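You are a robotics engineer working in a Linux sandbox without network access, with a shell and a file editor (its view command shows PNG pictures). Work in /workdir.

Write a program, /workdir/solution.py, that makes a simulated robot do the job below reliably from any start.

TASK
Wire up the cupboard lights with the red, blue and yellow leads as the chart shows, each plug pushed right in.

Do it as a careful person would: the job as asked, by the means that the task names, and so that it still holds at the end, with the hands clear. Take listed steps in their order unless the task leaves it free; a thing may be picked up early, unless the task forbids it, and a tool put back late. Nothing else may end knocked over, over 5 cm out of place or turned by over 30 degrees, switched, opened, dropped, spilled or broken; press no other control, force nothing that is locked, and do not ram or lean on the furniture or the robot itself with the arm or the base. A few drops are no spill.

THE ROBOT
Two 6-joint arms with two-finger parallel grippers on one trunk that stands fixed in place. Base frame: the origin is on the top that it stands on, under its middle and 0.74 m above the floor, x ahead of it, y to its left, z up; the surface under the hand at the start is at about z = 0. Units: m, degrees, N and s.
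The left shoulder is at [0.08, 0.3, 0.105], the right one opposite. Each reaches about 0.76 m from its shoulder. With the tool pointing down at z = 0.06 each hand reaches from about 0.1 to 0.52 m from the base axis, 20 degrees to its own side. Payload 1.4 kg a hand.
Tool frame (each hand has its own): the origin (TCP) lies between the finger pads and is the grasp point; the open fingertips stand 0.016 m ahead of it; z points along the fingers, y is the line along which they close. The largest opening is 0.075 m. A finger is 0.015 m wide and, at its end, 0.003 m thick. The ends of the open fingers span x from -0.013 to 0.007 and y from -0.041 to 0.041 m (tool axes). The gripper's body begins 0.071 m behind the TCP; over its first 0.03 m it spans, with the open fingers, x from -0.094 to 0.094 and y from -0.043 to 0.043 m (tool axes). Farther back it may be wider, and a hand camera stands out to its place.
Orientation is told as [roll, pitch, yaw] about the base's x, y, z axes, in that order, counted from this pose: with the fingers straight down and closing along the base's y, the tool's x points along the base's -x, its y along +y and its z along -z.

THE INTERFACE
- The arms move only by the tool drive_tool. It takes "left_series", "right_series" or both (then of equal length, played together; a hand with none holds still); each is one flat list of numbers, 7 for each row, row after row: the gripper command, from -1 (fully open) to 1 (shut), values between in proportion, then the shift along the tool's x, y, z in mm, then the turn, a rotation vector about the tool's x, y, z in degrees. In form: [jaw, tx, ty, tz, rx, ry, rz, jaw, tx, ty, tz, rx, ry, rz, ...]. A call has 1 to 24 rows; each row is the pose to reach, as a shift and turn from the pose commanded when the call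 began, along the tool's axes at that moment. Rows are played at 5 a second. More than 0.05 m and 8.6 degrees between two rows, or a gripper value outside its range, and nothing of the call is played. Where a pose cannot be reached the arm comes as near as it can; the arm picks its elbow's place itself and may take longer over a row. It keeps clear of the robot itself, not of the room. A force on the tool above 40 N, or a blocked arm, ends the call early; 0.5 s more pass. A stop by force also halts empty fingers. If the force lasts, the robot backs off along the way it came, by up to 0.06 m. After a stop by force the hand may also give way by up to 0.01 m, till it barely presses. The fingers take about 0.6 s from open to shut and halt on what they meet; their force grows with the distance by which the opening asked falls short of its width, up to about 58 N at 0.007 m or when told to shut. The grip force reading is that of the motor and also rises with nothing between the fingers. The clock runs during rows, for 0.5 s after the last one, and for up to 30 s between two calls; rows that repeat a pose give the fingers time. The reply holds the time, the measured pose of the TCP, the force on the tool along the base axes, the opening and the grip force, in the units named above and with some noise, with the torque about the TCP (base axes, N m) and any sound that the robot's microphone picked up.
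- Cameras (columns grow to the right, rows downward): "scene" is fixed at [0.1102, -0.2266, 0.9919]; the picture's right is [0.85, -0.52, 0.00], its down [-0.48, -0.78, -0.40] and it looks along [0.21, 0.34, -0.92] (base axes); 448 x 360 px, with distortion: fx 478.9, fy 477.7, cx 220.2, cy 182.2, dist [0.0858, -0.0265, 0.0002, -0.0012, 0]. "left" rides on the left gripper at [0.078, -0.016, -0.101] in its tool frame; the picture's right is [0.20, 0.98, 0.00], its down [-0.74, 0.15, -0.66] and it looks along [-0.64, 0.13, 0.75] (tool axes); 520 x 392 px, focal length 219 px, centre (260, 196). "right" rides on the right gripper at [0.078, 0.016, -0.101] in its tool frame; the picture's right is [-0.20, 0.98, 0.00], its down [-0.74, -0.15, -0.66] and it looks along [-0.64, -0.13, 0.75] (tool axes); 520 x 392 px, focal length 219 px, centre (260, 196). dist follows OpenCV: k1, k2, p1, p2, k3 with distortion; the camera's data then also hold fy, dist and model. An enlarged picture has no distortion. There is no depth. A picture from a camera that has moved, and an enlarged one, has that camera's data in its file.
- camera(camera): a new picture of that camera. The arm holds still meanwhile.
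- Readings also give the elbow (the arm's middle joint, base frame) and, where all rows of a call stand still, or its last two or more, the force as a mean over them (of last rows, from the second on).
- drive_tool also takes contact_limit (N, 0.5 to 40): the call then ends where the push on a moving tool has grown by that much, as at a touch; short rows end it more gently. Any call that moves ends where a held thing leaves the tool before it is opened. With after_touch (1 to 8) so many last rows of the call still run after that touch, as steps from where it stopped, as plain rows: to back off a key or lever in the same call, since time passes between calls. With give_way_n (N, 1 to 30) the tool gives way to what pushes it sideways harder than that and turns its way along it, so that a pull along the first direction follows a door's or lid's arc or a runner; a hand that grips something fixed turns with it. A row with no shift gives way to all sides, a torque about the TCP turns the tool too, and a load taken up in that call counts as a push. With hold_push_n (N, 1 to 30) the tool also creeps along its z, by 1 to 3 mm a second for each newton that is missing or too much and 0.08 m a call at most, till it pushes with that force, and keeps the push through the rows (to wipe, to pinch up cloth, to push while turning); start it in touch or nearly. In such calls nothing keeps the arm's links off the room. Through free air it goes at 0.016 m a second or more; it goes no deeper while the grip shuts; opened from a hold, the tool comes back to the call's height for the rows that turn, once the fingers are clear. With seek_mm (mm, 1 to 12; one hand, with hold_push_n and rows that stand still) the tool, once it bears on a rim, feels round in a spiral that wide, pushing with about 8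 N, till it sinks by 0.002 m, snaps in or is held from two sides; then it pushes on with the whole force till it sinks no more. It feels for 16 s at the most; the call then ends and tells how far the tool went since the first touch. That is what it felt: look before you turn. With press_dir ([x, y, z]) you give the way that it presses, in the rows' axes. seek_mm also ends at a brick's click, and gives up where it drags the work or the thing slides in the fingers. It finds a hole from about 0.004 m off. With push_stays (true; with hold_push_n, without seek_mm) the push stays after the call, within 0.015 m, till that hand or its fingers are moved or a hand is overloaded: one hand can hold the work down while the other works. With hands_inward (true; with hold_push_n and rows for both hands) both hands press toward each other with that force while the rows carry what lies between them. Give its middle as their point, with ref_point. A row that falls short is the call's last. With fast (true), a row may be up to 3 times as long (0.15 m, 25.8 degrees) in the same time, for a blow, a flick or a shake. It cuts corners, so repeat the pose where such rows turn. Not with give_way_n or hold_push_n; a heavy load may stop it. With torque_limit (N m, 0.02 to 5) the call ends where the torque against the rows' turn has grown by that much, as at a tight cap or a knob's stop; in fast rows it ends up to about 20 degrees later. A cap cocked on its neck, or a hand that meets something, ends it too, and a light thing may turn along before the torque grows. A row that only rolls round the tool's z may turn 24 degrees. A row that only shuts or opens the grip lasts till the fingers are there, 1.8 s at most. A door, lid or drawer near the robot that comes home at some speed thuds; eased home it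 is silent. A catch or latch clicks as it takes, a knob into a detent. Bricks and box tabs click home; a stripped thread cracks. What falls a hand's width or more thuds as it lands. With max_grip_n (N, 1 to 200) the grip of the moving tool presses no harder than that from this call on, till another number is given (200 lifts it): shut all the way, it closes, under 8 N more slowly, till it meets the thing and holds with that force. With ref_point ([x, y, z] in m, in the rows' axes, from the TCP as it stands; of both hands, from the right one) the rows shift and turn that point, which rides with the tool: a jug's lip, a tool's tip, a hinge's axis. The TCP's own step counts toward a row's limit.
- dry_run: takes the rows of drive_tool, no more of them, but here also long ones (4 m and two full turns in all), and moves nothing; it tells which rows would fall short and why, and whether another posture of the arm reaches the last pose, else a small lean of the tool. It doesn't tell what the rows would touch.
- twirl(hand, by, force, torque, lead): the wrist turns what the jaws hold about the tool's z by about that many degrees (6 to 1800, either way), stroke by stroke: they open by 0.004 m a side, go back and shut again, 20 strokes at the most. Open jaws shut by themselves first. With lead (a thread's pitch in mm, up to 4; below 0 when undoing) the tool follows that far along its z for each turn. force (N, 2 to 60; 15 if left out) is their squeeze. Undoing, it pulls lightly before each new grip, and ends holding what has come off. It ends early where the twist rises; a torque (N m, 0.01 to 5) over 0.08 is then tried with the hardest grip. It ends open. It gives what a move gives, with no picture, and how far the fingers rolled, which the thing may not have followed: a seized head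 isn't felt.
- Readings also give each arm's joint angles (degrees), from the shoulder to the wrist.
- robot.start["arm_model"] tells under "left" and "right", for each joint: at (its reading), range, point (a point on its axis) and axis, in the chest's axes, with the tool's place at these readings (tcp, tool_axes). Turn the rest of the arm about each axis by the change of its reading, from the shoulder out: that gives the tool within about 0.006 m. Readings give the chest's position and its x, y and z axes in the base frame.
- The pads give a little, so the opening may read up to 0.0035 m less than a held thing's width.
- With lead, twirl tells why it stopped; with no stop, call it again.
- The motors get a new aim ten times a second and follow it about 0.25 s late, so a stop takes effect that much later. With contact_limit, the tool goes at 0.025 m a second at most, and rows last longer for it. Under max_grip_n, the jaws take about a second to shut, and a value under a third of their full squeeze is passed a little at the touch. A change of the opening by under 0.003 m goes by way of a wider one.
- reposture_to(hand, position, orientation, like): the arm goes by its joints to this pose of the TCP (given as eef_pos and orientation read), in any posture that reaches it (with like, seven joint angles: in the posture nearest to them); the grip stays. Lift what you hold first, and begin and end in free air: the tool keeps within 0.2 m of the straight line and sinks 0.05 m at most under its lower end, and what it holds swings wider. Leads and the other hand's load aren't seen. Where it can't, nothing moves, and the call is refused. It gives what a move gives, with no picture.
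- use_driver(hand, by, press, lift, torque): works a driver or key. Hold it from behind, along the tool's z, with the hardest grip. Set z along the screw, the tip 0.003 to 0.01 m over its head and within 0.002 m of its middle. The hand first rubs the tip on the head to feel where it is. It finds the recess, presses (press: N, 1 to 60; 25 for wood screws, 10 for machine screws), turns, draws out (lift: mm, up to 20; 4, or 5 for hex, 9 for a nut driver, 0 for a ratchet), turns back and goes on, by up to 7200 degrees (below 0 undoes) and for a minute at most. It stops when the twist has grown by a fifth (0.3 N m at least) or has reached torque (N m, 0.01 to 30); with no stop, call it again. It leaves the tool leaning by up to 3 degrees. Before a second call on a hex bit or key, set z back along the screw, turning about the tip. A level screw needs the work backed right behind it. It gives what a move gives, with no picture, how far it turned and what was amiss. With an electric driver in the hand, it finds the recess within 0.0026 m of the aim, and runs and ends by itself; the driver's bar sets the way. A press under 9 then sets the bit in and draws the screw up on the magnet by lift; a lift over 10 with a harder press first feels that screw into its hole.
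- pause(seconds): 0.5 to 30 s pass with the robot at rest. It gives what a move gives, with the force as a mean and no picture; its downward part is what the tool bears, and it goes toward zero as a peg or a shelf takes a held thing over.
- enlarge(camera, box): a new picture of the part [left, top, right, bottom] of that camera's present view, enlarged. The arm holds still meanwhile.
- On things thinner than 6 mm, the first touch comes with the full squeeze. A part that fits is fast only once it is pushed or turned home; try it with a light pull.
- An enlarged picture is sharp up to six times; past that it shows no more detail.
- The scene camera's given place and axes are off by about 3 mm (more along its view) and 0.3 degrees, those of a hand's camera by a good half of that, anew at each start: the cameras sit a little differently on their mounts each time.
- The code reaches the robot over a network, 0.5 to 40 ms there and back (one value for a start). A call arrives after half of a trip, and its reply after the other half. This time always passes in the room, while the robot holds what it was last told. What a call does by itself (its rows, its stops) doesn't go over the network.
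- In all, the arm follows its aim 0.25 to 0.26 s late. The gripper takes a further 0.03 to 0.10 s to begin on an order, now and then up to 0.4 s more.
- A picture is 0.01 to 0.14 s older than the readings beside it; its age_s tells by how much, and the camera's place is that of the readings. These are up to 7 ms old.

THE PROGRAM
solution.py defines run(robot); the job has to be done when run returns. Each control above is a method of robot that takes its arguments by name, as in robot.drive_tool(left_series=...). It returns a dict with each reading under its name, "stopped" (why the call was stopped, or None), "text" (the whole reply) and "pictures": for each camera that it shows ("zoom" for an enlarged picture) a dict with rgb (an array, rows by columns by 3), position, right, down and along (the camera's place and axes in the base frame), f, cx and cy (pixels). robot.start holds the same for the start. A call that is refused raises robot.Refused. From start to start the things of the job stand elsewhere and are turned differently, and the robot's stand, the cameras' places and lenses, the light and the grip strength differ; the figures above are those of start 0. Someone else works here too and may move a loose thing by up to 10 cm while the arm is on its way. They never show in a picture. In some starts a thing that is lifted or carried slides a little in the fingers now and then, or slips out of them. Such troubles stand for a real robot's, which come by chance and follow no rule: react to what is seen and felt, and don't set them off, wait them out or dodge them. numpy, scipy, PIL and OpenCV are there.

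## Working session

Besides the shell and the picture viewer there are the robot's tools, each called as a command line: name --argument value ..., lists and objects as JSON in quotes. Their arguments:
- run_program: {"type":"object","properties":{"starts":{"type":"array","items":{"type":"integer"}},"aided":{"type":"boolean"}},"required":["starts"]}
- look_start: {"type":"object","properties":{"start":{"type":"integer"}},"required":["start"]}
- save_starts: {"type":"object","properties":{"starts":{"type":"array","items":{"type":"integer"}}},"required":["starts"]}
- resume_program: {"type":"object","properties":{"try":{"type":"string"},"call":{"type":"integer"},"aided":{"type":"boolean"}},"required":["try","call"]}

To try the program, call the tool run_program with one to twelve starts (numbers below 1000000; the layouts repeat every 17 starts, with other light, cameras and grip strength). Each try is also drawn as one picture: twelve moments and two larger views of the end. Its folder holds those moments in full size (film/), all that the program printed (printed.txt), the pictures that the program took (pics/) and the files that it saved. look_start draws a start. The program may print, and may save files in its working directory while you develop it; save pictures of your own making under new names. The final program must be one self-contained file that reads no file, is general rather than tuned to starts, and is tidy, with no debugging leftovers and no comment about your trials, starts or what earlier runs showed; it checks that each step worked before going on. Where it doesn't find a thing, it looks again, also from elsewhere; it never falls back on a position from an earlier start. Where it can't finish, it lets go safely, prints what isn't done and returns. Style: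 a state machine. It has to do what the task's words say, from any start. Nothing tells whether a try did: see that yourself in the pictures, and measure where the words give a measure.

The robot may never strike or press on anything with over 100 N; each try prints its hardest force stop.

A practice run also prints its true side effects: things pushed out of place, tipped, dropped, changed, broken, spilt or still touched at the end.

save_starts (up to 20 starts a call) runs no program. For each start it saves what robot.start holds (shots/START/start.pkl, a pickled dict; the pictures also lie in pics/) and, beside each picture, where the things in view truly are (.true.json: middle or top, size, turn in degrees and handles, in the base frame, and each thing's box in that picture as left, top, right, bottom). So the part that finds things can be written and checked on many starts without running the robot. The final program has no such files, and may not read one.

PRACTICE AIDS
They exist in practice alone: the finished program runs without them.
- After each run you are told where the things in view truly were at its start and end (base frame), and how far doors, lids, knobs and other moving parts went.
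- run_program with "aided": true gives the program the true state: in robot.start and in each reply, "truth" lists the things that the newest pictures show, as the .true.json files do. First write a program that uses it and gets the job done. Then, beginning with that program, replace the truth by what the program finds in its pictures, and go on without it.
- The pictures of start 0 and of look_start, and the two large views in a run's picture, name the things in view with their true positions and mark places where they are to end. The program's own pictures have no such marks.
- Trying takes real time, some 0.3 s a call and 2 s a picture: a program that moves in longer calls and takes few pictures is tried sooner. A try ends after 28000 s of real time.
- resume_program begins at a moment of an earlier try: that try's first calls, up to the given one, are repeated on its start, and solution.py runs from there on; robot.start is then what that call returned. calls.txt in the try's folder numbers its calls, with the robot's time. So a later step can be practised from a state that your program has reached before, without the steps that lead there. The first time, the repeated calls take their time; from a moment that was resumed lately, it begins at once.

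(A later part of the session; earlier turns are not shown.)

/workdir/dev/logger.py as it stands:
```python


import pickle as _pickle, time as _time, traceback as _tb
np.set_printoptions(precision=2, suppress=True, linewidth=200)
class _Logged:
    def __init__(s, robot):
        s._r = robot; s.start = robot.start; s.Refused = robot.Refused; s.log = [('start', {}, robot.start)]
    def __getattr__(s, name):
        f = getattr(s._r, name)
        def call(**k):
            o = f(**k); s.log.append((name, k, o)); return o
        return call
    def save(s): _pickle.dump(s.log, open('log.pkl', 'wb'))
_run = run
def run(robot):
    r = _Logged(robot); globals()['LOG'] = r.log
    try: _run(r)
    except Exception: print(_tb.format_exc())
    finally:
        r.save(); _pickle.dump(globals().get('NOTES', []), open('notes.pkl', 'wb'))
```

View /workdir/runs/008_start14/film.png

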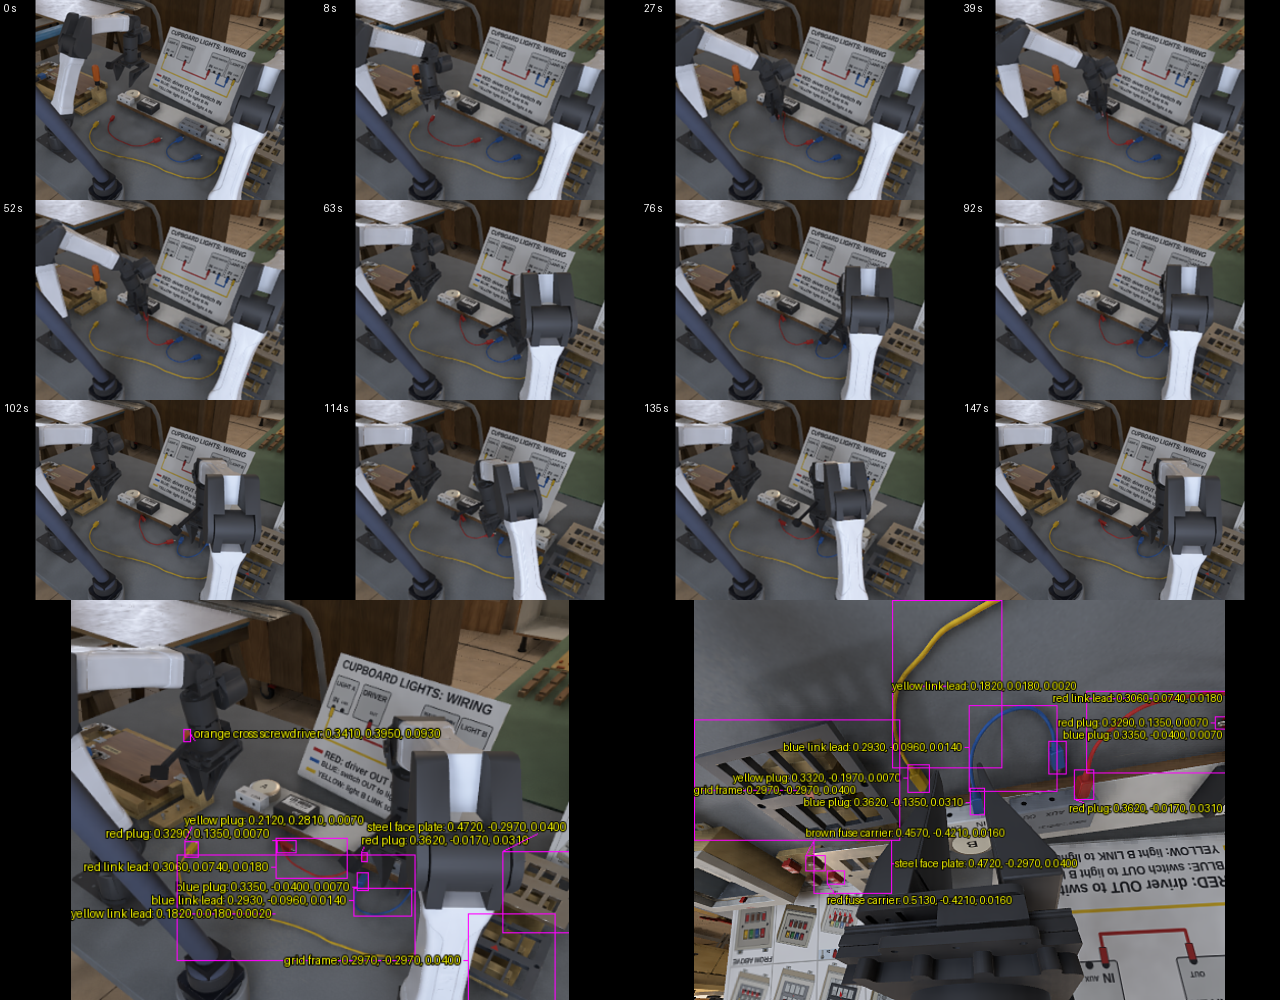

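```bash
cd /workdir && ls -la . src dev runs && cat mk.sh && wc -l src/* && cat src/a_geom.py src/b_board.py
```

```text
.:
total 80
drwxr-xr-x  9 agent agent  4096 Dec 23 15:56 .
drwxr-xr-x 22 root  root   4096 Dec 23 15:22 ..
drwxr-xr-x  2 agent agent  4096 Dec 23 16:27 dev
-rwxr-xr-x  1 agent agent   138 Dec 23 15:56 mk.sh
drwxr-xr-x  2 agent agent  4096 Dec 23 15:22 pics
drwxr-xr-x 11 agent agent  4096 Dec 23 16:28 runs
drwxr-xr-x 19 agent agent  4096 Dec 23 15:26 shots
-rw-r--r--  1 agent agent 37304 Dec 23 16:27 solution.py
drwxr-xr-x  2 agent agent  4096 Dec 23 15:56 src
drwxr-xr-x  3 agent agent  4096 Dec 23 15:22 start0
drwxr-xr-x  2 agent agent  4096 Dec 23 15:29 v

dev:
total 108
drwxr-xr-x 2 agent agent 4096 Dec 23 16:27 .
drwxr-xr-x 9 agent agent 4096 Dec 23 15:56 ..
-rw-r--r-- 1 agent agent 1445 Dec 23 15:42 ba0.py
-rw-r--r-- 1 agent agent 1413 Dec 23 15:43 ba1.py
-rw-r--r-- 1 agent agent 1436 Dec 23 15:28 base.py
-rw-r--r-- 1 agent agent  832 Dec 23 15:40 cam.py
-rw-r--r-- 1 agent agent 1156 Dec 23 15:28 e1.py
-rw-r--r-- 1 agent agent 1231 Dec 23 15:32 e2.py
-rw-r--r-- 1 agent agent 1215 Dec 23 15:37 e3.py
-rw-r--r-- 1 agent agent 1486 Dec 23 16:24 fing.py
-rw-r--r-- 1 agent agent 2230 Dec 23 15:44 fk1.py
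-rw-r--r-- 1 agent agent  616 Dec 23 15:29 grid.py
-rw-r--r-- 1 agent agent 1391 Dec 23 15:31 kin.py
-rw-r--r-- 1 agent agent 1570 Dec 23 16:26 lib.py
-rw-r--r-- 1 agent agent  737 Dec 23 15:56 logger.py
-rw-r--r-- 1 agent agent  991 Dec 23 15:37 mv.py
-rw-r--r-- 1 agent agent  953 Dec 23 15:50 plugcal.py
-rw-r--r-- 1 agent agent 1907 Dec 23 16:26 plugdims.py
-rw-r--r-- 1 agent agent  707 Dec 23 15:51 plugview.py
-rw-r--r-- 1 agent agent 1105 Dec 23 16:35 stiff.py
-rw-r--r-- 1 agent agent 8567 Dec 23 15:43 track.py
-rw-r--r-- 1 agent agent 3918 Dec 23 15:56 x1.py
-rw-r--r-- 1 agent agent  765 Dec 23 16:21 x2.py
-rw-r--r-- 1 agent agent 3759 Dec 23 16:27 x3.py
-rw-r--r-- 1 agent agent  442 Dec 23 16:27 xlib.py

runs:
total 44
drwxr-xr-x 11 agent agent 4096 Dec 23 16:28 .
drwxr-xr-x  9 agent agent 4096 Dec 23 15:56 ..
drwxr-xr-x  3 agent agent 4096 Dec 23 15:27 002_start1
drwxr-xr-x  4 agent agent 4096 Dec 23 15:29 003_start0
drwxr-xr-x  4 agent agent 4096 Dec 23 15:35 004_start3
drwxr-xr-x  4 agent agent 4096 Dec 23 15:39 005_start1
drwxr-xr-x  4 agent agent 4096 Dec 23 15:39 005_start14
drwxr-xr-x  4 agent agent 4096 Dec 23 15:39 005_start8
drwxr-xr-x  4 agent agent 4096 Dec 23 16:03 006_start14
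drwxr-xr-x  4 agent agent 4096 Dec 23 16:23 007_start14
drwxr-xr-x  4 agent agent 4096 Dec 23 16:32 008_start14

src:
total 44
drwxr-xr-x 2 agent agent  4096 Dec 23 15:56 .
drwxr-xr-x 9 agent agent  4096 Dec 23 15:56 ..
-rw-r--r-- 1 agent agent  3838 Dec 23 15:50 a_geom.py
-rw-r--r-- 1 agent agent 10539 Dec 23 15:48 b_board.py
-rw-r--r-- 1 agent agent  7943 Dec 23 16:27 c_plug.py
-rw-r--r-- 1 agent agent 10046 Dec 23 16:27 d_arm.py
#!/bin/sh
cd /workdir; cat src/[a-y]_*.py "$@" dev/logger.py > solution.py; python3 -c "import ast;ast.parse(open('solution.py').read())"
  118 src/a_geom.py
  219 src/b_board.py
  151 src/c_plug.py
  205 src/d_arm.py
  693 total
import cv2
import numpy as np
from scipy.spatial.transform import Rotation

MM = 1e-3
DEG = np.pi / 180
X, Y, Z = np.eye(3)
HANDS = ("left", "right")


# ---------------------------------------------------------------- geometry

def turn(vector):
    return cv2.Rodrigues(np.asarray(vector, float))[0]


def turn_vector(matrix):
    return Rotation.from_matrix(matrix).as_rotvec()


def skew(v):
    return np.array([[0, -v[2], v[1]], [v[2], 0, -v[0]], [-v[1], v[0], 0]])


def norm(v):
    return np.linalg.norm(v, axis=-1)


def wrap(angle):
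    return (angle + np.pi) % (2 * np.pi) - np.pi


def spread(shift, angle):
    """Covariance of a pose with these standard deviations."""
    return np.diag(np.r_[np.ones(3) * shift, np.ones(3) * angle] ** 2)


def pointing(yaw=0.0, pitch=0.0, roll=0.0):
    """Tool axes, counted from fingers straight down; a negative pitch points them ahead."""
    return turn(Z * yaw) @ turn(Y * pitch) @ turn(X * roll) @ np.diag([-1.0, 1.0, -1.0])


class Pose:
    """A place p and axes R. A step is a shift and a turn about p, both in the outer frame."""

    def __init__(self, p, R=np.eye(3)):
        self.p, self.R = np.array(p, float), np.array(R, float)

    def __matmul__(self, other):
        if isinstance(other, Pose):
            return Pose(self.p + self.R @ other.p, self.R @ other.R)
        return self.p + np.asarray(other, float) @ self.R.T

    def inverse(self):
        return Pose(-self.p @ self.R, self.R.T)

    def shifted(self, shift):
        return Pose(self.p + shift, self.R)

    def stepped(self, step):
        return Pose(self.p + step[:3], turn(step[3:]) @ self.R)

    def step_to(self, other):
        return np.r_[other.p - self.p, turn_vector(other.R @ self.R.T)]

    @property
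    def heading(self):
        return np.arctan2(self.R[1, 0], self.R[0, 0])


class View:
    """A picture and the pose of the camera that took it."""

    def __init__(self, picture, pose):
        self.rgb = picture["rgb"].astype(np.float32)
        self.gray = self.rgb.mean(axis=2)
        self.f = picture["f"]
        self.centre = np.array([picture["cx"], picture["cy"]])
        self.size = np.array(self.gray.shape[::-1])
        self.pose = pose
        self.marks = 0
        self.tints = {}

    def depth(self, points):
        return (points - self.pose.p) @ self.pose.R[:, 2]

    def project(self, points):
        d = (points - self.pose.p) @ self.pose.R
        return self.centre + self.f * d[..., :2] / np.maximum(d[..., 2:], MM)

    def hit(self, pixels, height):
        """Where the rays of these pixels meet a level plane; far away where they don't."""
        flat = (np.asarray(pixels, float) - self.centre) / self.f
        rays = np.concatenate([flat, np.ones_like(flat[..., :1])], axis=-1) @ self.pose.R.T
        return self.pose.p + rays * (height - self.pose.p[2]) / np.minimum(rays[..., 2:], -1e-3)

    def sample(self, image, pixels):
        at = (pixels - 0.5).astype(np.float32)
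        return cv2.remap(image, at[..., 0], at[..., 1], cv2.INTER_LINEAR, borderMode=cv2.BORDER_REPLICATE)

    def shows(self, pixels, margin=0):
        return np.all((pixels > margin) & (pixels < self.size - margin), axis=-1)

    def slope(self, point):
        """How a point's pixel changes as the point shifts."""
        d = (point - self.pose.p) @ self.pose.R
        return self.f / d[2] * np.array([[1, 0, -d[0] / d[2]], [0, 1, -d[1] / d[2]]]) @ self.pose.R.T

    def camera_slope(self, point):
        """How a point's pixel changes as the camera steps."""
        slope = self.slope(point)
        return np.hstack([-slope, slope @ skew(point - self.pose.p)])


def camera_pose(picture):
    axes = np.array([picture["right"], picture["down"], picture["along"]], float).T
    return Pose(picture["position"], Rotation.from_matrix(axes).as_matrix())


# ---------------------------------------------------------------- the board
# All planning is done in the board's frame: x = 0 is the plane of the socket faces, +x leads
# into the sockets, y runs along the board to the left and z = 0 is the bench. Sizes are in mm.

SOCKET_HEIGHT = 29.0
SOCKETS = {
    "light A IN": 234.0, "light A LINK": 198.0, "driver OUT": 87.0, "switch IN": -81.0,
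    "switch AUX": -113.0, "switch OUT": -145.0, "light B IN": -199.0, "light B LINK": -235.0,
}
CHART = (
    ("red", "driver OUT", "switch IN"),
    ("blue", "switch OUT", "light B IN"),
    ("yellow", "light B LINK", "light A IN"),
)
BOARD_BOXES = np.array([  # lowest and highest corner of the plank and of what stands on it
    [[-3, -260, 0], [103, 260, 18]],
    [[0, 180, 18], [90, 252, 43]],
    [[0, 64, 18], [60, 144, 47]],
    [[0, -161, 18], [48, -65, 43]],
    [[0, -253, 18], [90, -181, 43]],
]) * MM
DOTS = 10  # per mm, in the drawings of the marks


def socket_place(name):
    return np.array([0.0, SOCKETS[name], SOCKET_HEIGHT]) * MM


def arc(x, y, rx, ry, start, end):
    angles = np.linspace(start, end, 17) * DEG
    return list(zip(x + rx * np.cos(angles), y + ry * np.sin(angles)))


def stem(x):
    return [(x, -0.2), (x, 1.2)]


LETTERS = {  # width and strokes, in letter heights
    "A": (1.050, [[(.1, -.1), (.49, 1)], [(.56, 1), (.95, -.1)], [(.3, .335), (.75, .335)]]),
    "B": (1.050, [stem(.2), [(.2, .93), *arc(.58, .725, .24, .205, 90, -90), (.2, .52)],
                  [*arc(.62, .295, .26, .225, 90, -90), (.2, .07)]]),
    "C": (1.050, [arc(.56, .5, .4, .43, 35, 325)]),
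    "H": (1.050, [stem(.2), stem(.85), [(.2, .51), (.85, .51)]]),
    "I": (0.404, [stem(.2)]),
    "K": (1.050, [stem(.2), [(.28, .42), (.98, 1.12)], [(.48, .55), (1, -.1)]]),
    "L": (0.888, [[(.2, 1.2), (.2, .07), (.76, .07)]]),
    "N": (1.050, [stem(.19), stem(.86), [(.25, 1), (.8, 0)]]),
    "O": (1.131, [arc(.565, .5, .4, .43, 0, 360)]),
    "S": (0.969, [arc(.48, .73, .29, .2, 20, 270) + arc(.49, .29, .32, .22, 90, -165)]),
    "T": (0.888, [[(.444, -.2), (.444, .93)], [(.1, .93), (.79, .93)]]),
    "U": (1.050, [[(.19, 1.2), *arc(.525, .38, .335, .31, 180, 360), (.86, 1.2)]]),
    "W": (1.372, [[(.08, 1.1), (.35, 0), (.686, .95), (1.02, 0), (1.29, 1.1)]]),
    "X": (0.969, [[(.06, -.1), (.87, 1.1)], [(.1, 1.1), (.91, -.1)]]),
}


def draw_word(word, height):
    size = height * DOTS
    length = sum(LETTERS[c][0] for c in word) * size
    image = np.zeros((int(size + 4 * DOTS), int(length + 2 * DOTS)), np.uint8)
    middle = (np.array(image.shape[::-1]) - 1) / 2
    pen = middle + [-length / 2, size / 2]
    for letter in word:
        width, strokes = LETTERS[letter]
        lines = [np.round((np.array(s) * [size, -size] + pen) * 16).astype(np.int32) for s in strokes]
        cv2.polylines(image, lines, False, 255, round(0.18 * size), cv2.LINE_AA, 4)
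        pen = pen + [width * size, 0]
    band = np.clip(size / 2 + 0.5 - abs(np.arange(len(image)) - middle[1]), 0, 1)
    return image * band[:, None] / 255


def grid(half):
    steps = (np.arange(2 * half * DOTS) + 0.5) / DOTS - half
    return np.meshgrid(steps, -steps)


def draw_disc(radius, half):
    return np.clip((radius - np.hypot(*grid(half))) * DOTS + 0.5, 0, 1)


class Mark:
    """A flat pattern on the board, on a top face or (up = Z) on a socket face."""

    def __init__(self, place, image, up=X):
        self.place = np.array(place, float) * MM
        self.image = image.astype(np.float32)
        self.right, self.up = -Y, up

    def find(self, view, reach, least, most=1):
        """Pixels within reach of the expected one that look like the mark, with their scores."""
        sight = view.pose.p - self.place
        expected = view.project(self.place)
        if (sight @ np.cross(self.right, self.up) < 0.22 * norm(sight)
                or view.depth(self.place) < 30 * MM or not view.shows(expected, -reach)):
            return []
        scale = norm(view.project(self.place + MM * np.array([self.right, self.up])) - expected)
        extent = np.array(self.image.shape[::-1]) / DOTS
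        if min(extent * scale) < 4.5:
            return []
        size = np.clip(np.round(extent * scale * (1.5 if reach < 12 else 1)), 7, 90).astype(int)
        pitch = extent / size
        blur = 0.9 * DOTS / scale
        pattern = cv2.GaussianBlur(self.image, (0, 0), blur[0], sigmaY=blur[1], borderType=cv2.BORDER_REPLICATE)
        pattern = cv2.resize(pattern, tuple(size), interpolation=cv2.INTER_AREA)
        border = (np.minimum(reach / scale, 1.3 * reach / scale[0]) / pitch).astype(int) + 2
        across, down = ((np.arange(n + 2 * b) + 0.5 - n / 2 - b) * d for n, b, d in zip(size, border, pitch))
        pixels = view.project(self.place + MM * (across[None, :, None] * self.right - down[:, None, None] * self.up))
        score = cv2.matchTemplate(view.sample(view.gray, pixels), pattern, cv2.TM_CCOEFF_NORMED)
        seen, (w, h) = view.shows(pixels), size - 1
        whole = seen[:-h, :-w] & seen[h:, :-w] & seen[:-h, w:] & seen[h:, w:]
        whole = cv2.erode(whole.astype(np.uint8), np.ones((3, 3)), borderValue=0) > 0
        peaks = whole & (score > least) & (score == cv2.dilate(score, np.ones((5, 5))))
        found = []
        for i, j in sorted(zip(*np.nonzero(peaks)), key=lambda at: -score[at])[:most]:
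            offset = (np.array([j, i]) + summit(score[i - 1:i + 2, j - 1:j + 2]) - border) * pitch * MM
            found.append((view.project(self.place + offset[0] * self.right - offset[1] * self.up), score[i, j]))
        return found


def summit(n):
    """Where a 3 by 3 block of values peaks, from its middle."""
    n = n.astype(float)
    mixed = (n[2, 2] + n[0, 0] - n[0, 2] - n[2, 0]) / 4
    curve = np.array([[n[1, 2] + n[1, 0] - 2 * n[1, 1], mixed], [mixed, n[2, 1] + n[0, 1] - 2 * n[1, 1]]])
    slope = np.array([n[1, 2] - n[1, 0], n[2, 1] - n[0, 1]]) / 2
    return np.clip(-np.linalg.solve(curve - 1e-6 * np.eye(2), slope), -1, 1)


def board_marks():
    marks = [Mark((9.7, 87.2, 46.6), draw_word("OUT", 6.95)), Mark((33.65, -145.8, 42.6), -draw_disc(7.8, 10))]
    words = [("IN", 8.7, (9.7, -80.7, 42.6)), ("AUX", 6.85, (9.7, -112.7, 42.6)),
             ("OUT", 6.95, (9.7, -144.7, 42.6)), ("SWITCH", 5.4, (33.7, -114.1, 42.6))]
    for lamp, y in (("A", 216.0), ("B", -217.0)):
        words += [("IN", 8.7, (9.7, y + 18.3, 42.6)), ("LI", 7.95, (9.7, y - 9.45, 42.6)),
                  ("NK", 7.95, (9.7, y - 23.1, 42.6)), (lamp, 15.2, (56.6, y + 0.2, 38.9))]
    marks += [Mark(place, -draw_word(word, height)) for word, height, place in words]
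    hole, rim = draw_disc(3.2, 6), draw_disc(3.9, 6) - draw_disc(3.2, 6)
    looks = {"light": -hole - 0.3 * rim, "switch": -hole + 0.3 * rim, "driver": rim - 0.2 * hole}
    marks += [Mark((0, y, SOCKET_HEIGHT), looks[name.split()[0]], Z) for name, y in SOCKETS.items()]
    across, up = grid(3)
    marks += [Mark((x, y, 46.4), (across * side > 0) & (up * end > 0))  # corners of the driver's label
              for side, y in ((1, 139.05), (-1, 70.75)) for end, x in ((1, 23.25), (-1, 53.6))]
    return marks


MARKS = board_marks()


def consistent_matches(view, doubt):
    """The best set of matches that a single camera pose explains, and its score."""
    found = []
    for index, mark in enumerate(MARKS):
        if view.depth(mark.place) > 30 * MM:
            slope = view.camera_slope(mark.place)
            reach = min(3 * np.sqrt(np.linalg.eigvalsh(slope @ doubt @ slope.T)[1]) + 3, 130)
            found += [(index, slope, pixel, pixel - view.project(mark.place), score)
                      for pixel, score in mark.find(view, reach, 0.6, 3)]
    if not found:
        return [], 0
    ids, slopes, pixels, errors, scores = map(np.array, zip(*found))
    noise = np.eye(2) * (0.8 + view.f / 500) ** 2
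    best, best_total = [], 0
    for k in np.argsort(-scores)[:25]:
        step, rest, chosen, total, free = np.zeros(6), doubt, [], 0, np.ones(len(ids), bool)
        while True:
            scatter = slopes @ rest @ slopes.transpose(0, 2, 1) + noise
            misses = errors - slopes @ step
            odd = np.einsum("ni,ni->n", misses, np.linalg.solve(scatter, misses[..., None])[..., 0])
            worth = 40 * (scores - 0.5) - odd / 2 - np.log(np.linalg.det(scatter) / np.linalg.det(noise)) / 2
            worth[~free | (odd > 12)] = -99
            if chosen:
                k = worth.argmax()
                if worth[k] < 0:
                    break
            gain = rest @ slopes[k].T @ np.linalg.inv(scatter[k])
            step, rest = step + gain @ misses[k], rest - gain @ slopes[k] @ rest
            chosen.append(k)
            total += worth[k]
            free &= ids != ids[k]
        if total > best_total:
            best, best_total = chosen, total
    return [(MARKS[ids[k]], pixels[k]) for k in best], best_total


def fit_camera(view, matches, expected, doubt):
    """Moves the view's camera to explain the matches; returns their information and gradient."""
    prior = np.linalg.inv(doubt)
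    for tolerance in (400, 400, 9, 9, 9, 9):
        information, gradient = np.zeros((6, 6)), np.zeros(6)
        for mark, pixel in matches:
            slope, miss = view.camera_slope(mark.place), pixel - view.project(mark.place)
            variance = 0.15 ** 2 + (view.f * 0.04 * MM / norm(mark.place - view.pose.p)) ** 2
            weight = 1 / (variance + miss @ miss / tolerance)
            information += weight * slope.T @ slope
            gradient += weight * slope.T @ miss
        step = np.linalg.solve(information + prior, gradient - prior @ expected.step_to(view.pose))
        view.pose = view.pose.stepped(step)
    return information, gradient - information @ step


def sight_board(view, doubt, fewest=4):
    """Corrects the view's pose by the board's marks. Returns what fit_camera does, or None."""
    expected = view.pose
    matches, _ = consistent_matches(view, doubt)
    zoom = max(1, view.f / 400)
    for reach in (4, 2):
        if len(matches) < fewest:
            break
        fit_camera(view, matches, expected, doubt)
        matches = [(mark, pixel) for mark in MARKS for pixel, _ in mark.find(view, reach * zoom, 0.78)]
    if len(matches) >= fewest:
        result = fit_camera(view, matches, expected, doubt)
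        view.marks = sum(norm(pixel - view.project(mark.place)) < 0.8 * zoom for mark, pixel in matches)
        if view.marks >= fewest:
            return result
    view.pose = expected
    return None
```

```bash
cd /workdir && cat src/c_plug.py src/d_arm.py
```

```text
# ---------------------------------------------------------------- the plugs
# A plug's frame lies in the middle of the body's front face, with x along the pin.

PLUG_WIDTH, PLUG_LENGTH, PIN_LENGTH, BOOT_LENGTH = np.array([13.0, 25.0, 9.0, 12.0]) * MM
TINTS = {  # a mix of red, green and blue that is zero for grey and wood; the leading channel; the least ratio
    "red": ((1.0, -1.6, 0.6), 0, 0.27),
    "blue": ((-0.6, -0.4, 1.0), 2, 0.30),
    "yellow": ((-0.4, 1.4, -1.0), 1, 0.50),
}


def plug_parts(width=12.7, length=24.9, rounding=1.45, boot=(4.05, 2.35, 36.3)):
    """Points that span the body, the boot and the first bit of the lead."""
    quarter = np.linspace(0, 90, 5) * DEG
    octant = np.array([(np.cos(a) * np.cos(b), np.cos(a) * np.sin(b), np.sin(a)) for a in quarter for b in quarter])
    corner = np.array([length, width, width]) / 2 + rounding * (octant - 1)
    body = np.vstack([corner * (x, y, z) for x in (-1, 1) for y in (-1, 1) for z in (-1, 1)]) - X * 12.5

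    def rings(*cuts):
        return np.array([(-x, y, z) for x, radius in cuts for y, z in arc(0, 0, radius, radius, 0, 360)])

    return body * MM, rings((25, boot[0]), (boot[2], boot[1])) * MM, rings((37, 2.0), (44, 2.6)) * MM


PLUG_PARTS = plug_parts()


def tint(view, colour):
    """How strongly each pixel has the colour, and how far that is above the least for a lead."""
    if colour not in view.tints:
        grey = np.median((view.rgb[::4, ::4] + 4) / (view.gray[::4, ::4, None] + 4), axis=(0, 1))
        rgb = cv2.GaussianBlur(view.rgb / np.clip(grey, 0.8, 1.2).astype(np.float32), (0, 0), 0.6)
        mix, channel, least = TINTS[colour]
        strength = rgb @ np.float32(mix)
        view.tints[colour] = strength, strength / (rgb[..., channel] + 12) / np.float32(least)
    return view.tints[colour]


def colour_mask(view, colour):
    return (tint(view, colour)[1] > 1).astype(np.float32)


def silhouette(view, points):
    """The corners of the points' outline in the picture: places, pixels and the sides' outward normals."""
    pixels = view.project(points)
    order = cv2.convexHull(pixels.astype(np.float32), returnPoints=False).ravel()
    order = np.r_[order, order[0]]
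    sides = np.diff(pixels[order], axis=0)
    return points[order], pixels[order], sides[:, ::-1] * (1, -1) / (norm(sides)[:, None] + 1e-9)


def plug_outline(view, plug, hidden_side=0):
    """Places on the plug's outline, with their pixels and outward normals. A finger may hide one side."""
    shapes = [silhouette(view, plug @ part) for part in PLUG_PARTS]
    scale = view.f / view.depth(plug.p)
    pieces = []
    for shape in shapes[:2]:
        corners, pixels, normals = shape
        way = np.r_[0, np.cumsum(norm(np.diff(pixels, axis=0)))]
        stops = np.linspace(0, way[-1], int(np.clip(way[-1] / scale / (0.6 * MM), 8, 200)), endpoint=False)
        places = np.array([np.interp(stops, way, c) for c in corners.T]).T
        outline = view.project(places)
        x, y, _ = (plug.inverse() @ places).T
        free = (x < -23 * MM) | (hidden_side * y < 2.8 * MM - 0.13 * x) | (hidden_side == 0)
        for other in shapes:
            if other is not shape:
                free &= (outline @ other[2].T - (other[1][:-1] * other[2]).sum(axis=1)).max(axis=1) > 0.4 * MM * scale
        pieces.append((places[free], outline[free], normals[np.searchsorted(way, stops, "right") - 1][free]))
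    return map(np.concatenate, zip(*pieces))


def search_plug(view, colour, guesses, reach, hidden_side=0):
    """The guess, shifted across the line of sight by up to reach, whose outline fits the colour best."""
    mask = colour_mask(view, colour)
    steps = np.arange(-reach, reach + 1e-9, MM)
    shifts = np.stack(np.meshgrid(steps, steps), axis=-1).reshape(-1, 2)
    best = (-1, None)
    for guess in guesses:
        _, outline, normals = plug_outline(view, guess, hidden_side)
        scale = view.f / view.depth(guess.p)
        pixels = outline[None, ::2] + scale * shifts[:, None]
        gap = normals[::2] * max(1.2 * MM * scale, 1)
        score = ((view.sample(mask, pixels - gap) - view.sample(mask, pixels + gap)) * view.shows(pixels)).mean(axis=1)
        if score.max() > best[0]:
            best = (score.max(), guess.shifted(view.pose.R[:, :2] @ shifts[score.argmax()]))
    return best


def edge_misses(view, colour, outline, normals, reach, blur):
    """How far outside each point of an outline the colour ends, in pixels, and where it does end."""
    strength, ratio = tint(view, colour)
    steps = np.arange(-reach - blur, reach + blur, blur / 6)
    pixels = outline[:, None] + steps[None, :, None] * normals[:, None]
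    profile = view.sample(strength, pixels)
    drop = profile[:, :-12] - profile[:, 12:]
    edge = (view.sample(ratio, pixels)[:, :-12] > 0.7) & (drop > 0.45 * profile[:, :-12]) & (drop > 5)
    at = (drop * edge).argmax(axis=1)
    rows = np.arange(len(at))
    window = profile[rows[:, None], at[:, None] + np.arange(13)]
    share = np.clip((window - window[:, -1:]) / np.maximum(drop[rows, at], 1)[:, None], 0, 1)
    return steps[at] + blur / 6 * (share.sum(axis=1) - 0.5), edge[rows, at] & view.shows(outline, reach)


def fit_plug(view, colour, start, expected, doubt, hidden_side=0):
    """Fits a plug's outline to the picture. Returns its pose and the share of the outline that fits."""
    plug, prior = start, np.linalg.inv(doubt)
    for reach in np.array([2.5, 2, 1.5, 1, 0.7, 0.7, 0.7]) * MM:
        places, outline, normals = plug_outline(view, plug, hidden_side)
        scale = view.f / view.depth(plug.p)
        misses, met = edge_misses(view, colour, outline, normals, max(reach * scale, 2), max(0.4 * MM * scale, 2))
        slopes = view.f * normals @ view.pose.R[:, :2].T - np.outer(((outline - view.centre) * normals).sum(axis=1), view.pose.R[:, 2])
        slopes /= view.depth(places)[:, None]
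        slopes = np.hstack([slopes, np.cross(places - plug.p, slopes)])
        noise = max(0.25 * reach * scale, 0.5)
        weights = met / (noise ** 2 + misses ** 2) / (1 + misses ** 2 / (2 * noise) ** 2) / 3
        information = prior + slopes.T @ (weights[:, None] * slopes)
        plug = plug.stepped(np.linalg.solve(information, slopes.T @ (weights * misses) - prior @ expected.step_to(plug)))
    return plug, np.mean(met & (abs(misses) < max(0.45 * MM * scale, 0.9)))


def lying(place, heading):
    return Pose([place[0], place[1], PLUG_WIDTH / 2], turn(Z * heading))


LYING_DOUBT = np.diag(np.r_[20 * MM, 20 * MM, 0.3 * MM, 1.5 * DEG, 1.5 * DEG, 30 * DEG] ** 2)


def find_plugs(view, colour):
    """The plugs of a colour that lie on the bench, as (pose, share of the outline that fits)."""
    mask = cv2.morphologyEx(colour_mask(view, colour), cv2.MORPH_CLOSE, np.ones((3, 3))).astype(np.uint8)
    thickness = cv2.distanceTransform(mask, cv2.DIST_L2, 5)
    rows, columns = np.nonzero((thickness > 1.9) & (thickness == cv2.dilate(thickness, np.ones((5, 5)))))
    places = view.hit(np.c_[columns, rows] + 0.5, PLUG_WIDTH / 2)
    radii = thickness[rows, columns] * view.depth(places) / view.f
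    plugs, tried = [], []
    for k in np.argsort(-radii):
        place = places[k]
        if (not 4.5 * MM < radii[k] < 13 * MM or not -0.33 < place[0] < 0.16 or abs(place[1]) > 0.42
                or any(norm(place - other) < 16 * MM for other in tried)):
            continue
        tried.append(place)
        guesses = [lying(place + turn(Z * heading) @ X * PLUG_LENGTH / 2, heading) for heading in np.arange(0, 360, 15) * DEG]
        score, guess = search_plug(view, colour, guesses, 7 * MM)
        if score > 0.4:
            start = lying(view.hit(view.project(guess.p), PLUG_WIDTH / 2), guess.heading)
            plug, share = fit_plug(view, colour, start, start, LYING_DOUBT)
            if share > 0.4 and all(norm(plug.p - other.p) > 8 * MM for other, _ in plugs):
                plugs.append((plug, share))
    return plugs


# ---------------------------------------------------------------- the arms

JOINTS = [0, 1, 3, 4, 5, 6]
LAG_UP = np.array([0.27, 0.85, 0.65, 0.5, 0.5, 0.5]) * DEG  # how far a rising joint trails its command
LAG_DOWN = np.array([0.27, 0.95, 0.95, 0.6, 0.45, 0.45]) * DEG
OFFSET_DOUBT = np.array([1.0, 1.0, 1.2, 2.0, 2.0, 2.0]) * DEG  # of the joints' readings: what stays ...
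SLACK_DOUBT = np.array([0.3, 0.15, 0.2, 0.45, 0.45, 0.45]) * DEG  # ... and what changes as they move
STIFFNESS = np.array([55.0, 60.0, 60.0, 20.0, 17.0, 15.0])  # N m per radian
WIDEST = 75 * MM


class Chain:
    """An arm's kinematics in the robot's base frame."""

    def __init__(self, model, chest):
        self.zero = np.array(model["at"])[JOINTS] * DEG
        self.limits = np.array(model["range"])[JOINTS] * DEG
        self.points = np.array(model["point"])[JOINTS] + chest
        self.axes = np.array(model["axis"])[JOINTS]
        self.axes /= norm(self.axes)[:, None]
        self.tool = Pose(np.add(model["tcp"], chest), Rotation.from_matrix(np.array(model["tool_axes"]).T).as_matrix())

    def links(self, joints):
        link = Pose(np.zeros(3))
        for point, axis, angle in zip(self.points, self.axes, joints - self.zero):
            R = turn(axis * angle)
            link = link @ Pose(point - R @ point, R)
            yield link

    def pose(self, joints):
        return list(self.links(joints))[-1] @ self.tool

    def slopes(self, joints, place):
        """How a pose at this place, which rides with the tool, steps as each joint turns."""
        links = list(self.links(joints))
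        points = np.array([link @ point for link, point in zip(links, self.points)])
        axes = np.array([link.R @ axis for link, axis in zip(links, self.axes)])
        return np.vstack([np.cross(axes, place - points).T, axes.T])

    def solve(self, goal, joints):
        for _ in range(40):
            pose = self.pose(joints)
            slopes = self.slopes(joints, pose.p)
            change = np.linalg.solve(slopes.T @ slopes + 1e-6 * np.eye(6), slopes.T @ pose.step_to(goal))
            joints = joints + change / max(1, abs(change).max() / (15 * DEG))
            if abs(change).max() < 1e-5:
                break
        return joints

    def margin(self, joints):
        return min((joints - self.limits[:, 0]).min(), (self.limits[:, 1] - joints).min())


class Calibration:
    """A Kalman filter for the base's pose in the board's frame and the errors of the joint readings."""

    def __init__(self, base):
        self.base = base
        self.errors = np.zeros(24)  # for each hand: six offsets, then six slacks
        doubt = np.r_[25 * MM, 25 * MM, 1 * MM, 0.2 * DEG, 0.2 * DEG, 4 * DEG, np.tile(np.r_[OFFSET_DOUBT, SLACK_DOUBT], 2)]
        self.doubt = np.diag(doubt ** 2)

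    def joint_errors(self, side):
        return self.errors.reshape(2, 2, 6)[side].sum(axis=0)

    def loosen(self, side, travel):
        kept = 0.9 * np.exp(-abs(travel) / (3 * DEG))
        scale, slack = np.ones(30), slice(12 + 12 * side, 18 + 12 * side)
        scale[slack] = kept
        self.errors *= scale[6:]
        self.doubt *= np.outer(scale, scale)
        self.doubt[slack, slack] += np.diag((1 - kept ** 2) * SLACK_DOUBT ** 2)

    def camera(self, arm):
        """The pose of an arm's camera, and how it steps with the filter's state."""
        joints = arm.joints + self.joint_errors(arm.side)
        camera = arm.chain.pose(joints) @ arm.mount
        pose = self.base @ camera
        slopes = np.zeros((6, 30))
        slopes[:, :6] = np.eye(6)
        slopes[:3, 3:6] = -skew(pose.p)
        by_joint = np.kron(np.eye(2), self.base.R) @ arm.chain.slopes(joints, camera.p)
        slopes[:, 6 + 12 * arm.side:18 + 12 * arm.side] = np.tile(by_joint, 2)
        return pose, slopes

    def learn(self, arm, seen, information, gradient):
        """Takes in a sighting, which put the arm's camera at the pose seen."""
        base, errors, change = self.base, self.errors, np.zeros(30)
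        for _ in range(3):
            pose, slopes = self.camera(arm)
            gain = self.doubt @ slopes.T @ np.linalg.inv(np.eye(6) + information @ slopes @ self.doubt @ slopes.T)
            change = gain @ (gradient - information @ (seen.step_to(pose) - slopes @ change))
            self.base, self.errors = Pose(change[:3], turn(change[3:6])) @ base, errors + change[6:]
        doubt = self.doubt - gain @ information @ slopes @ self.doubt
        self.doubt = (doubt + doubt.T) / 2


class Arm:
    """One arm with its gripper and camera. Its goals and poses are in the board's frame."""

    def __init__(self, robot, hand, calibration):
        self.robot, self.hand, self.side, self.calibration = robot, hand, HANDS.index(hand), calibration
        self.chain = Chain(robot.start["arm_model"][hand], robot.start["chest position"])
        self.joints = self.chain.zero
        self.read(robot.start)
        self.aim = self.joints  # the joint angles last commanded
        self.opening = WIDEST
        self.picture = robot.start["pictures"][hand]
        self.mount = self.chain.pose(self.joints).inverse() @ camera_pose(self.picture)

    def read(self, reply):
        roll, pitch, yaw = np.array(reply[self.hand + "_orientation"]) * DEG
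        tool = Pose(reply[self.hand + "_eef_pos"], pointing(yaw, pitch, roll))
        joints = self.chain.solve(tool, np.array(reply[self.hand + "_joint angles"])[JOINTS] * DEG)
        self.calibration.loosen(self.side, joints - self.joints)
        self.joints, self.reply = joints, reply
        self.gap = reply[self.hand + "_finger_gap"]
        self.force = self.calibration.base.R @ reply[self.hand + "_contact_force"]

    @property
    def pose(self):
        return self.calibration.base @ self.chain.pose(self.joints + self.calibration.joint_errors(self.side))

    def readings_at(self, goal):
        """What the joints will read with the tool at the goal."""
        errors = self.calibration.joint_errors(self.side)
        return self.chain.solve(self.calibration.base.inverse() @ goal, self.joints + errors) - errors

    def drive(self, aims, **options):
        """Commands these joint angles in turn. Returns whether they were all played."""
        for first in range(0, len(aims), 24):
            origin, rows = self.chain.pose(self.aim).inverse(), []
            for aim in aims[first:first + 24]:
                row = origin @ self.chain.pose(aim)
                rows += [1 - 2 * self.opening / WIDEST, *row.p / MM, *turn_vector(row.R) / DEG]
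            reply = self.robot.drive_tool(**{self.hand + "_series": [float(n) for n in rows]}, **options)
            self.read(reply)
            if reply["stopped"] or "out of reach" in reply["text"]:
                self.aim = self.joints
                return False
            self.aim = aim
        return True

    def lag(self, travel, now):
        """How far the command must lead joints that travel so far."""
        return np.where(abs(travel) < 0.06 * DEG, now, np.where(travel > 0, LAG_UP, -LAG_DOWN))

    def move(self, *goals, stride=25 * MM, rest=4, **options):
        """Goes through the goals on straight lines."""
        aims, pose, joints, lag = [], self.pose, self.joints, self.aim - self.joints
        for goal in goals:
            step = pose.step_to(goal)
            count = int(max(norm(step[:3]) / stride, norm(step[3:]) / (5 * DEG))) + 1
            for share in np.arange(1, count + 1) / count:
                ahead = self.readings_at(pose.stepped(step * share))
                lag = self.lag(ahead - joints, lag)
                joints = ahead
                aims.append(joints + lag)
            pose = goal
        return self.drive(self.playable(aims + aims[-1:] * rest), **options)

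    def playable(self, aims):
        """The aims, with more put between those that are too far apart for one row."""
        rows = []
        for start, end in zip([self.aim] + aims, aims):
            step = self.chain.pose(start).step_to(self.chain.pose(end))
            count = int(max(norm(step[:3]) / (45 * MM), norm(step[3:]) / (8 * DEG))) + 1
            rows += [start + (end - start) * k / count for k in range(1, count + 1)]
        return rows

    def nudge(self, point, place):
        """Brings a point of the tool to a place nearby with the first three joints, sparing the slack wrist."""
        slopes = self.chain.slopes(self.joints, self.chain.pose(self.joints) @ point)[:3, :3]
        travel = np.r_[np.linalg.solve(slopes, (place - self.pose @ point) @ self.calibration.base.R), np.zeros(3)]
        lag = self.aim - self.joints
        needed = self.lag(travel, lag)
        lag = np.where(lag * needed > 0.6 * needed ** 2, lag, needed)
        return self.drive(self.playable([self.joints + lag + travel * share for share in (0.3, 0.65, 1, 1, 1)]))

    def grip(self, opening, rows=3, **options):
        self.opening = opening
        return self.drive([self.aim] * rows, **options)

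    def view(self, picture, fewest=2):
        """The picture as a view, its pose set right by the board's marks where they show."""
        pose, slopes = self.calibration.camera(self)
        view = View(picture, pose)
        sighting = sight_board(view, slopes @ self.calibration.doubt @ slopes.T, fewest)
        if sighting:
            self.calibration.learn(self, view.pose, *sighting)
            view.pose = self.calibration.camera(self)[0]
        return view

    def look(self):
        return self.view(self.robot.camera(camera=self.hand)["pictures"][self.hand])

    def zoom(self, place, width):
        """An enlarged view round a place, so many pixels of the whole picture wide."""
        whole = View(self.picture, self.calibration.camera(self)[0])
        half = whole.size * width / whole.size[0] / 2
        middle = np.clip(whole.project(place), half, whole.size - half)
        box = [int(round(n)) for n in (*middle - half, *middle + half)]
        return self.view(self.robot.enlarge(camera=self.hand, box=box)["pictures"]["zoom"])
```

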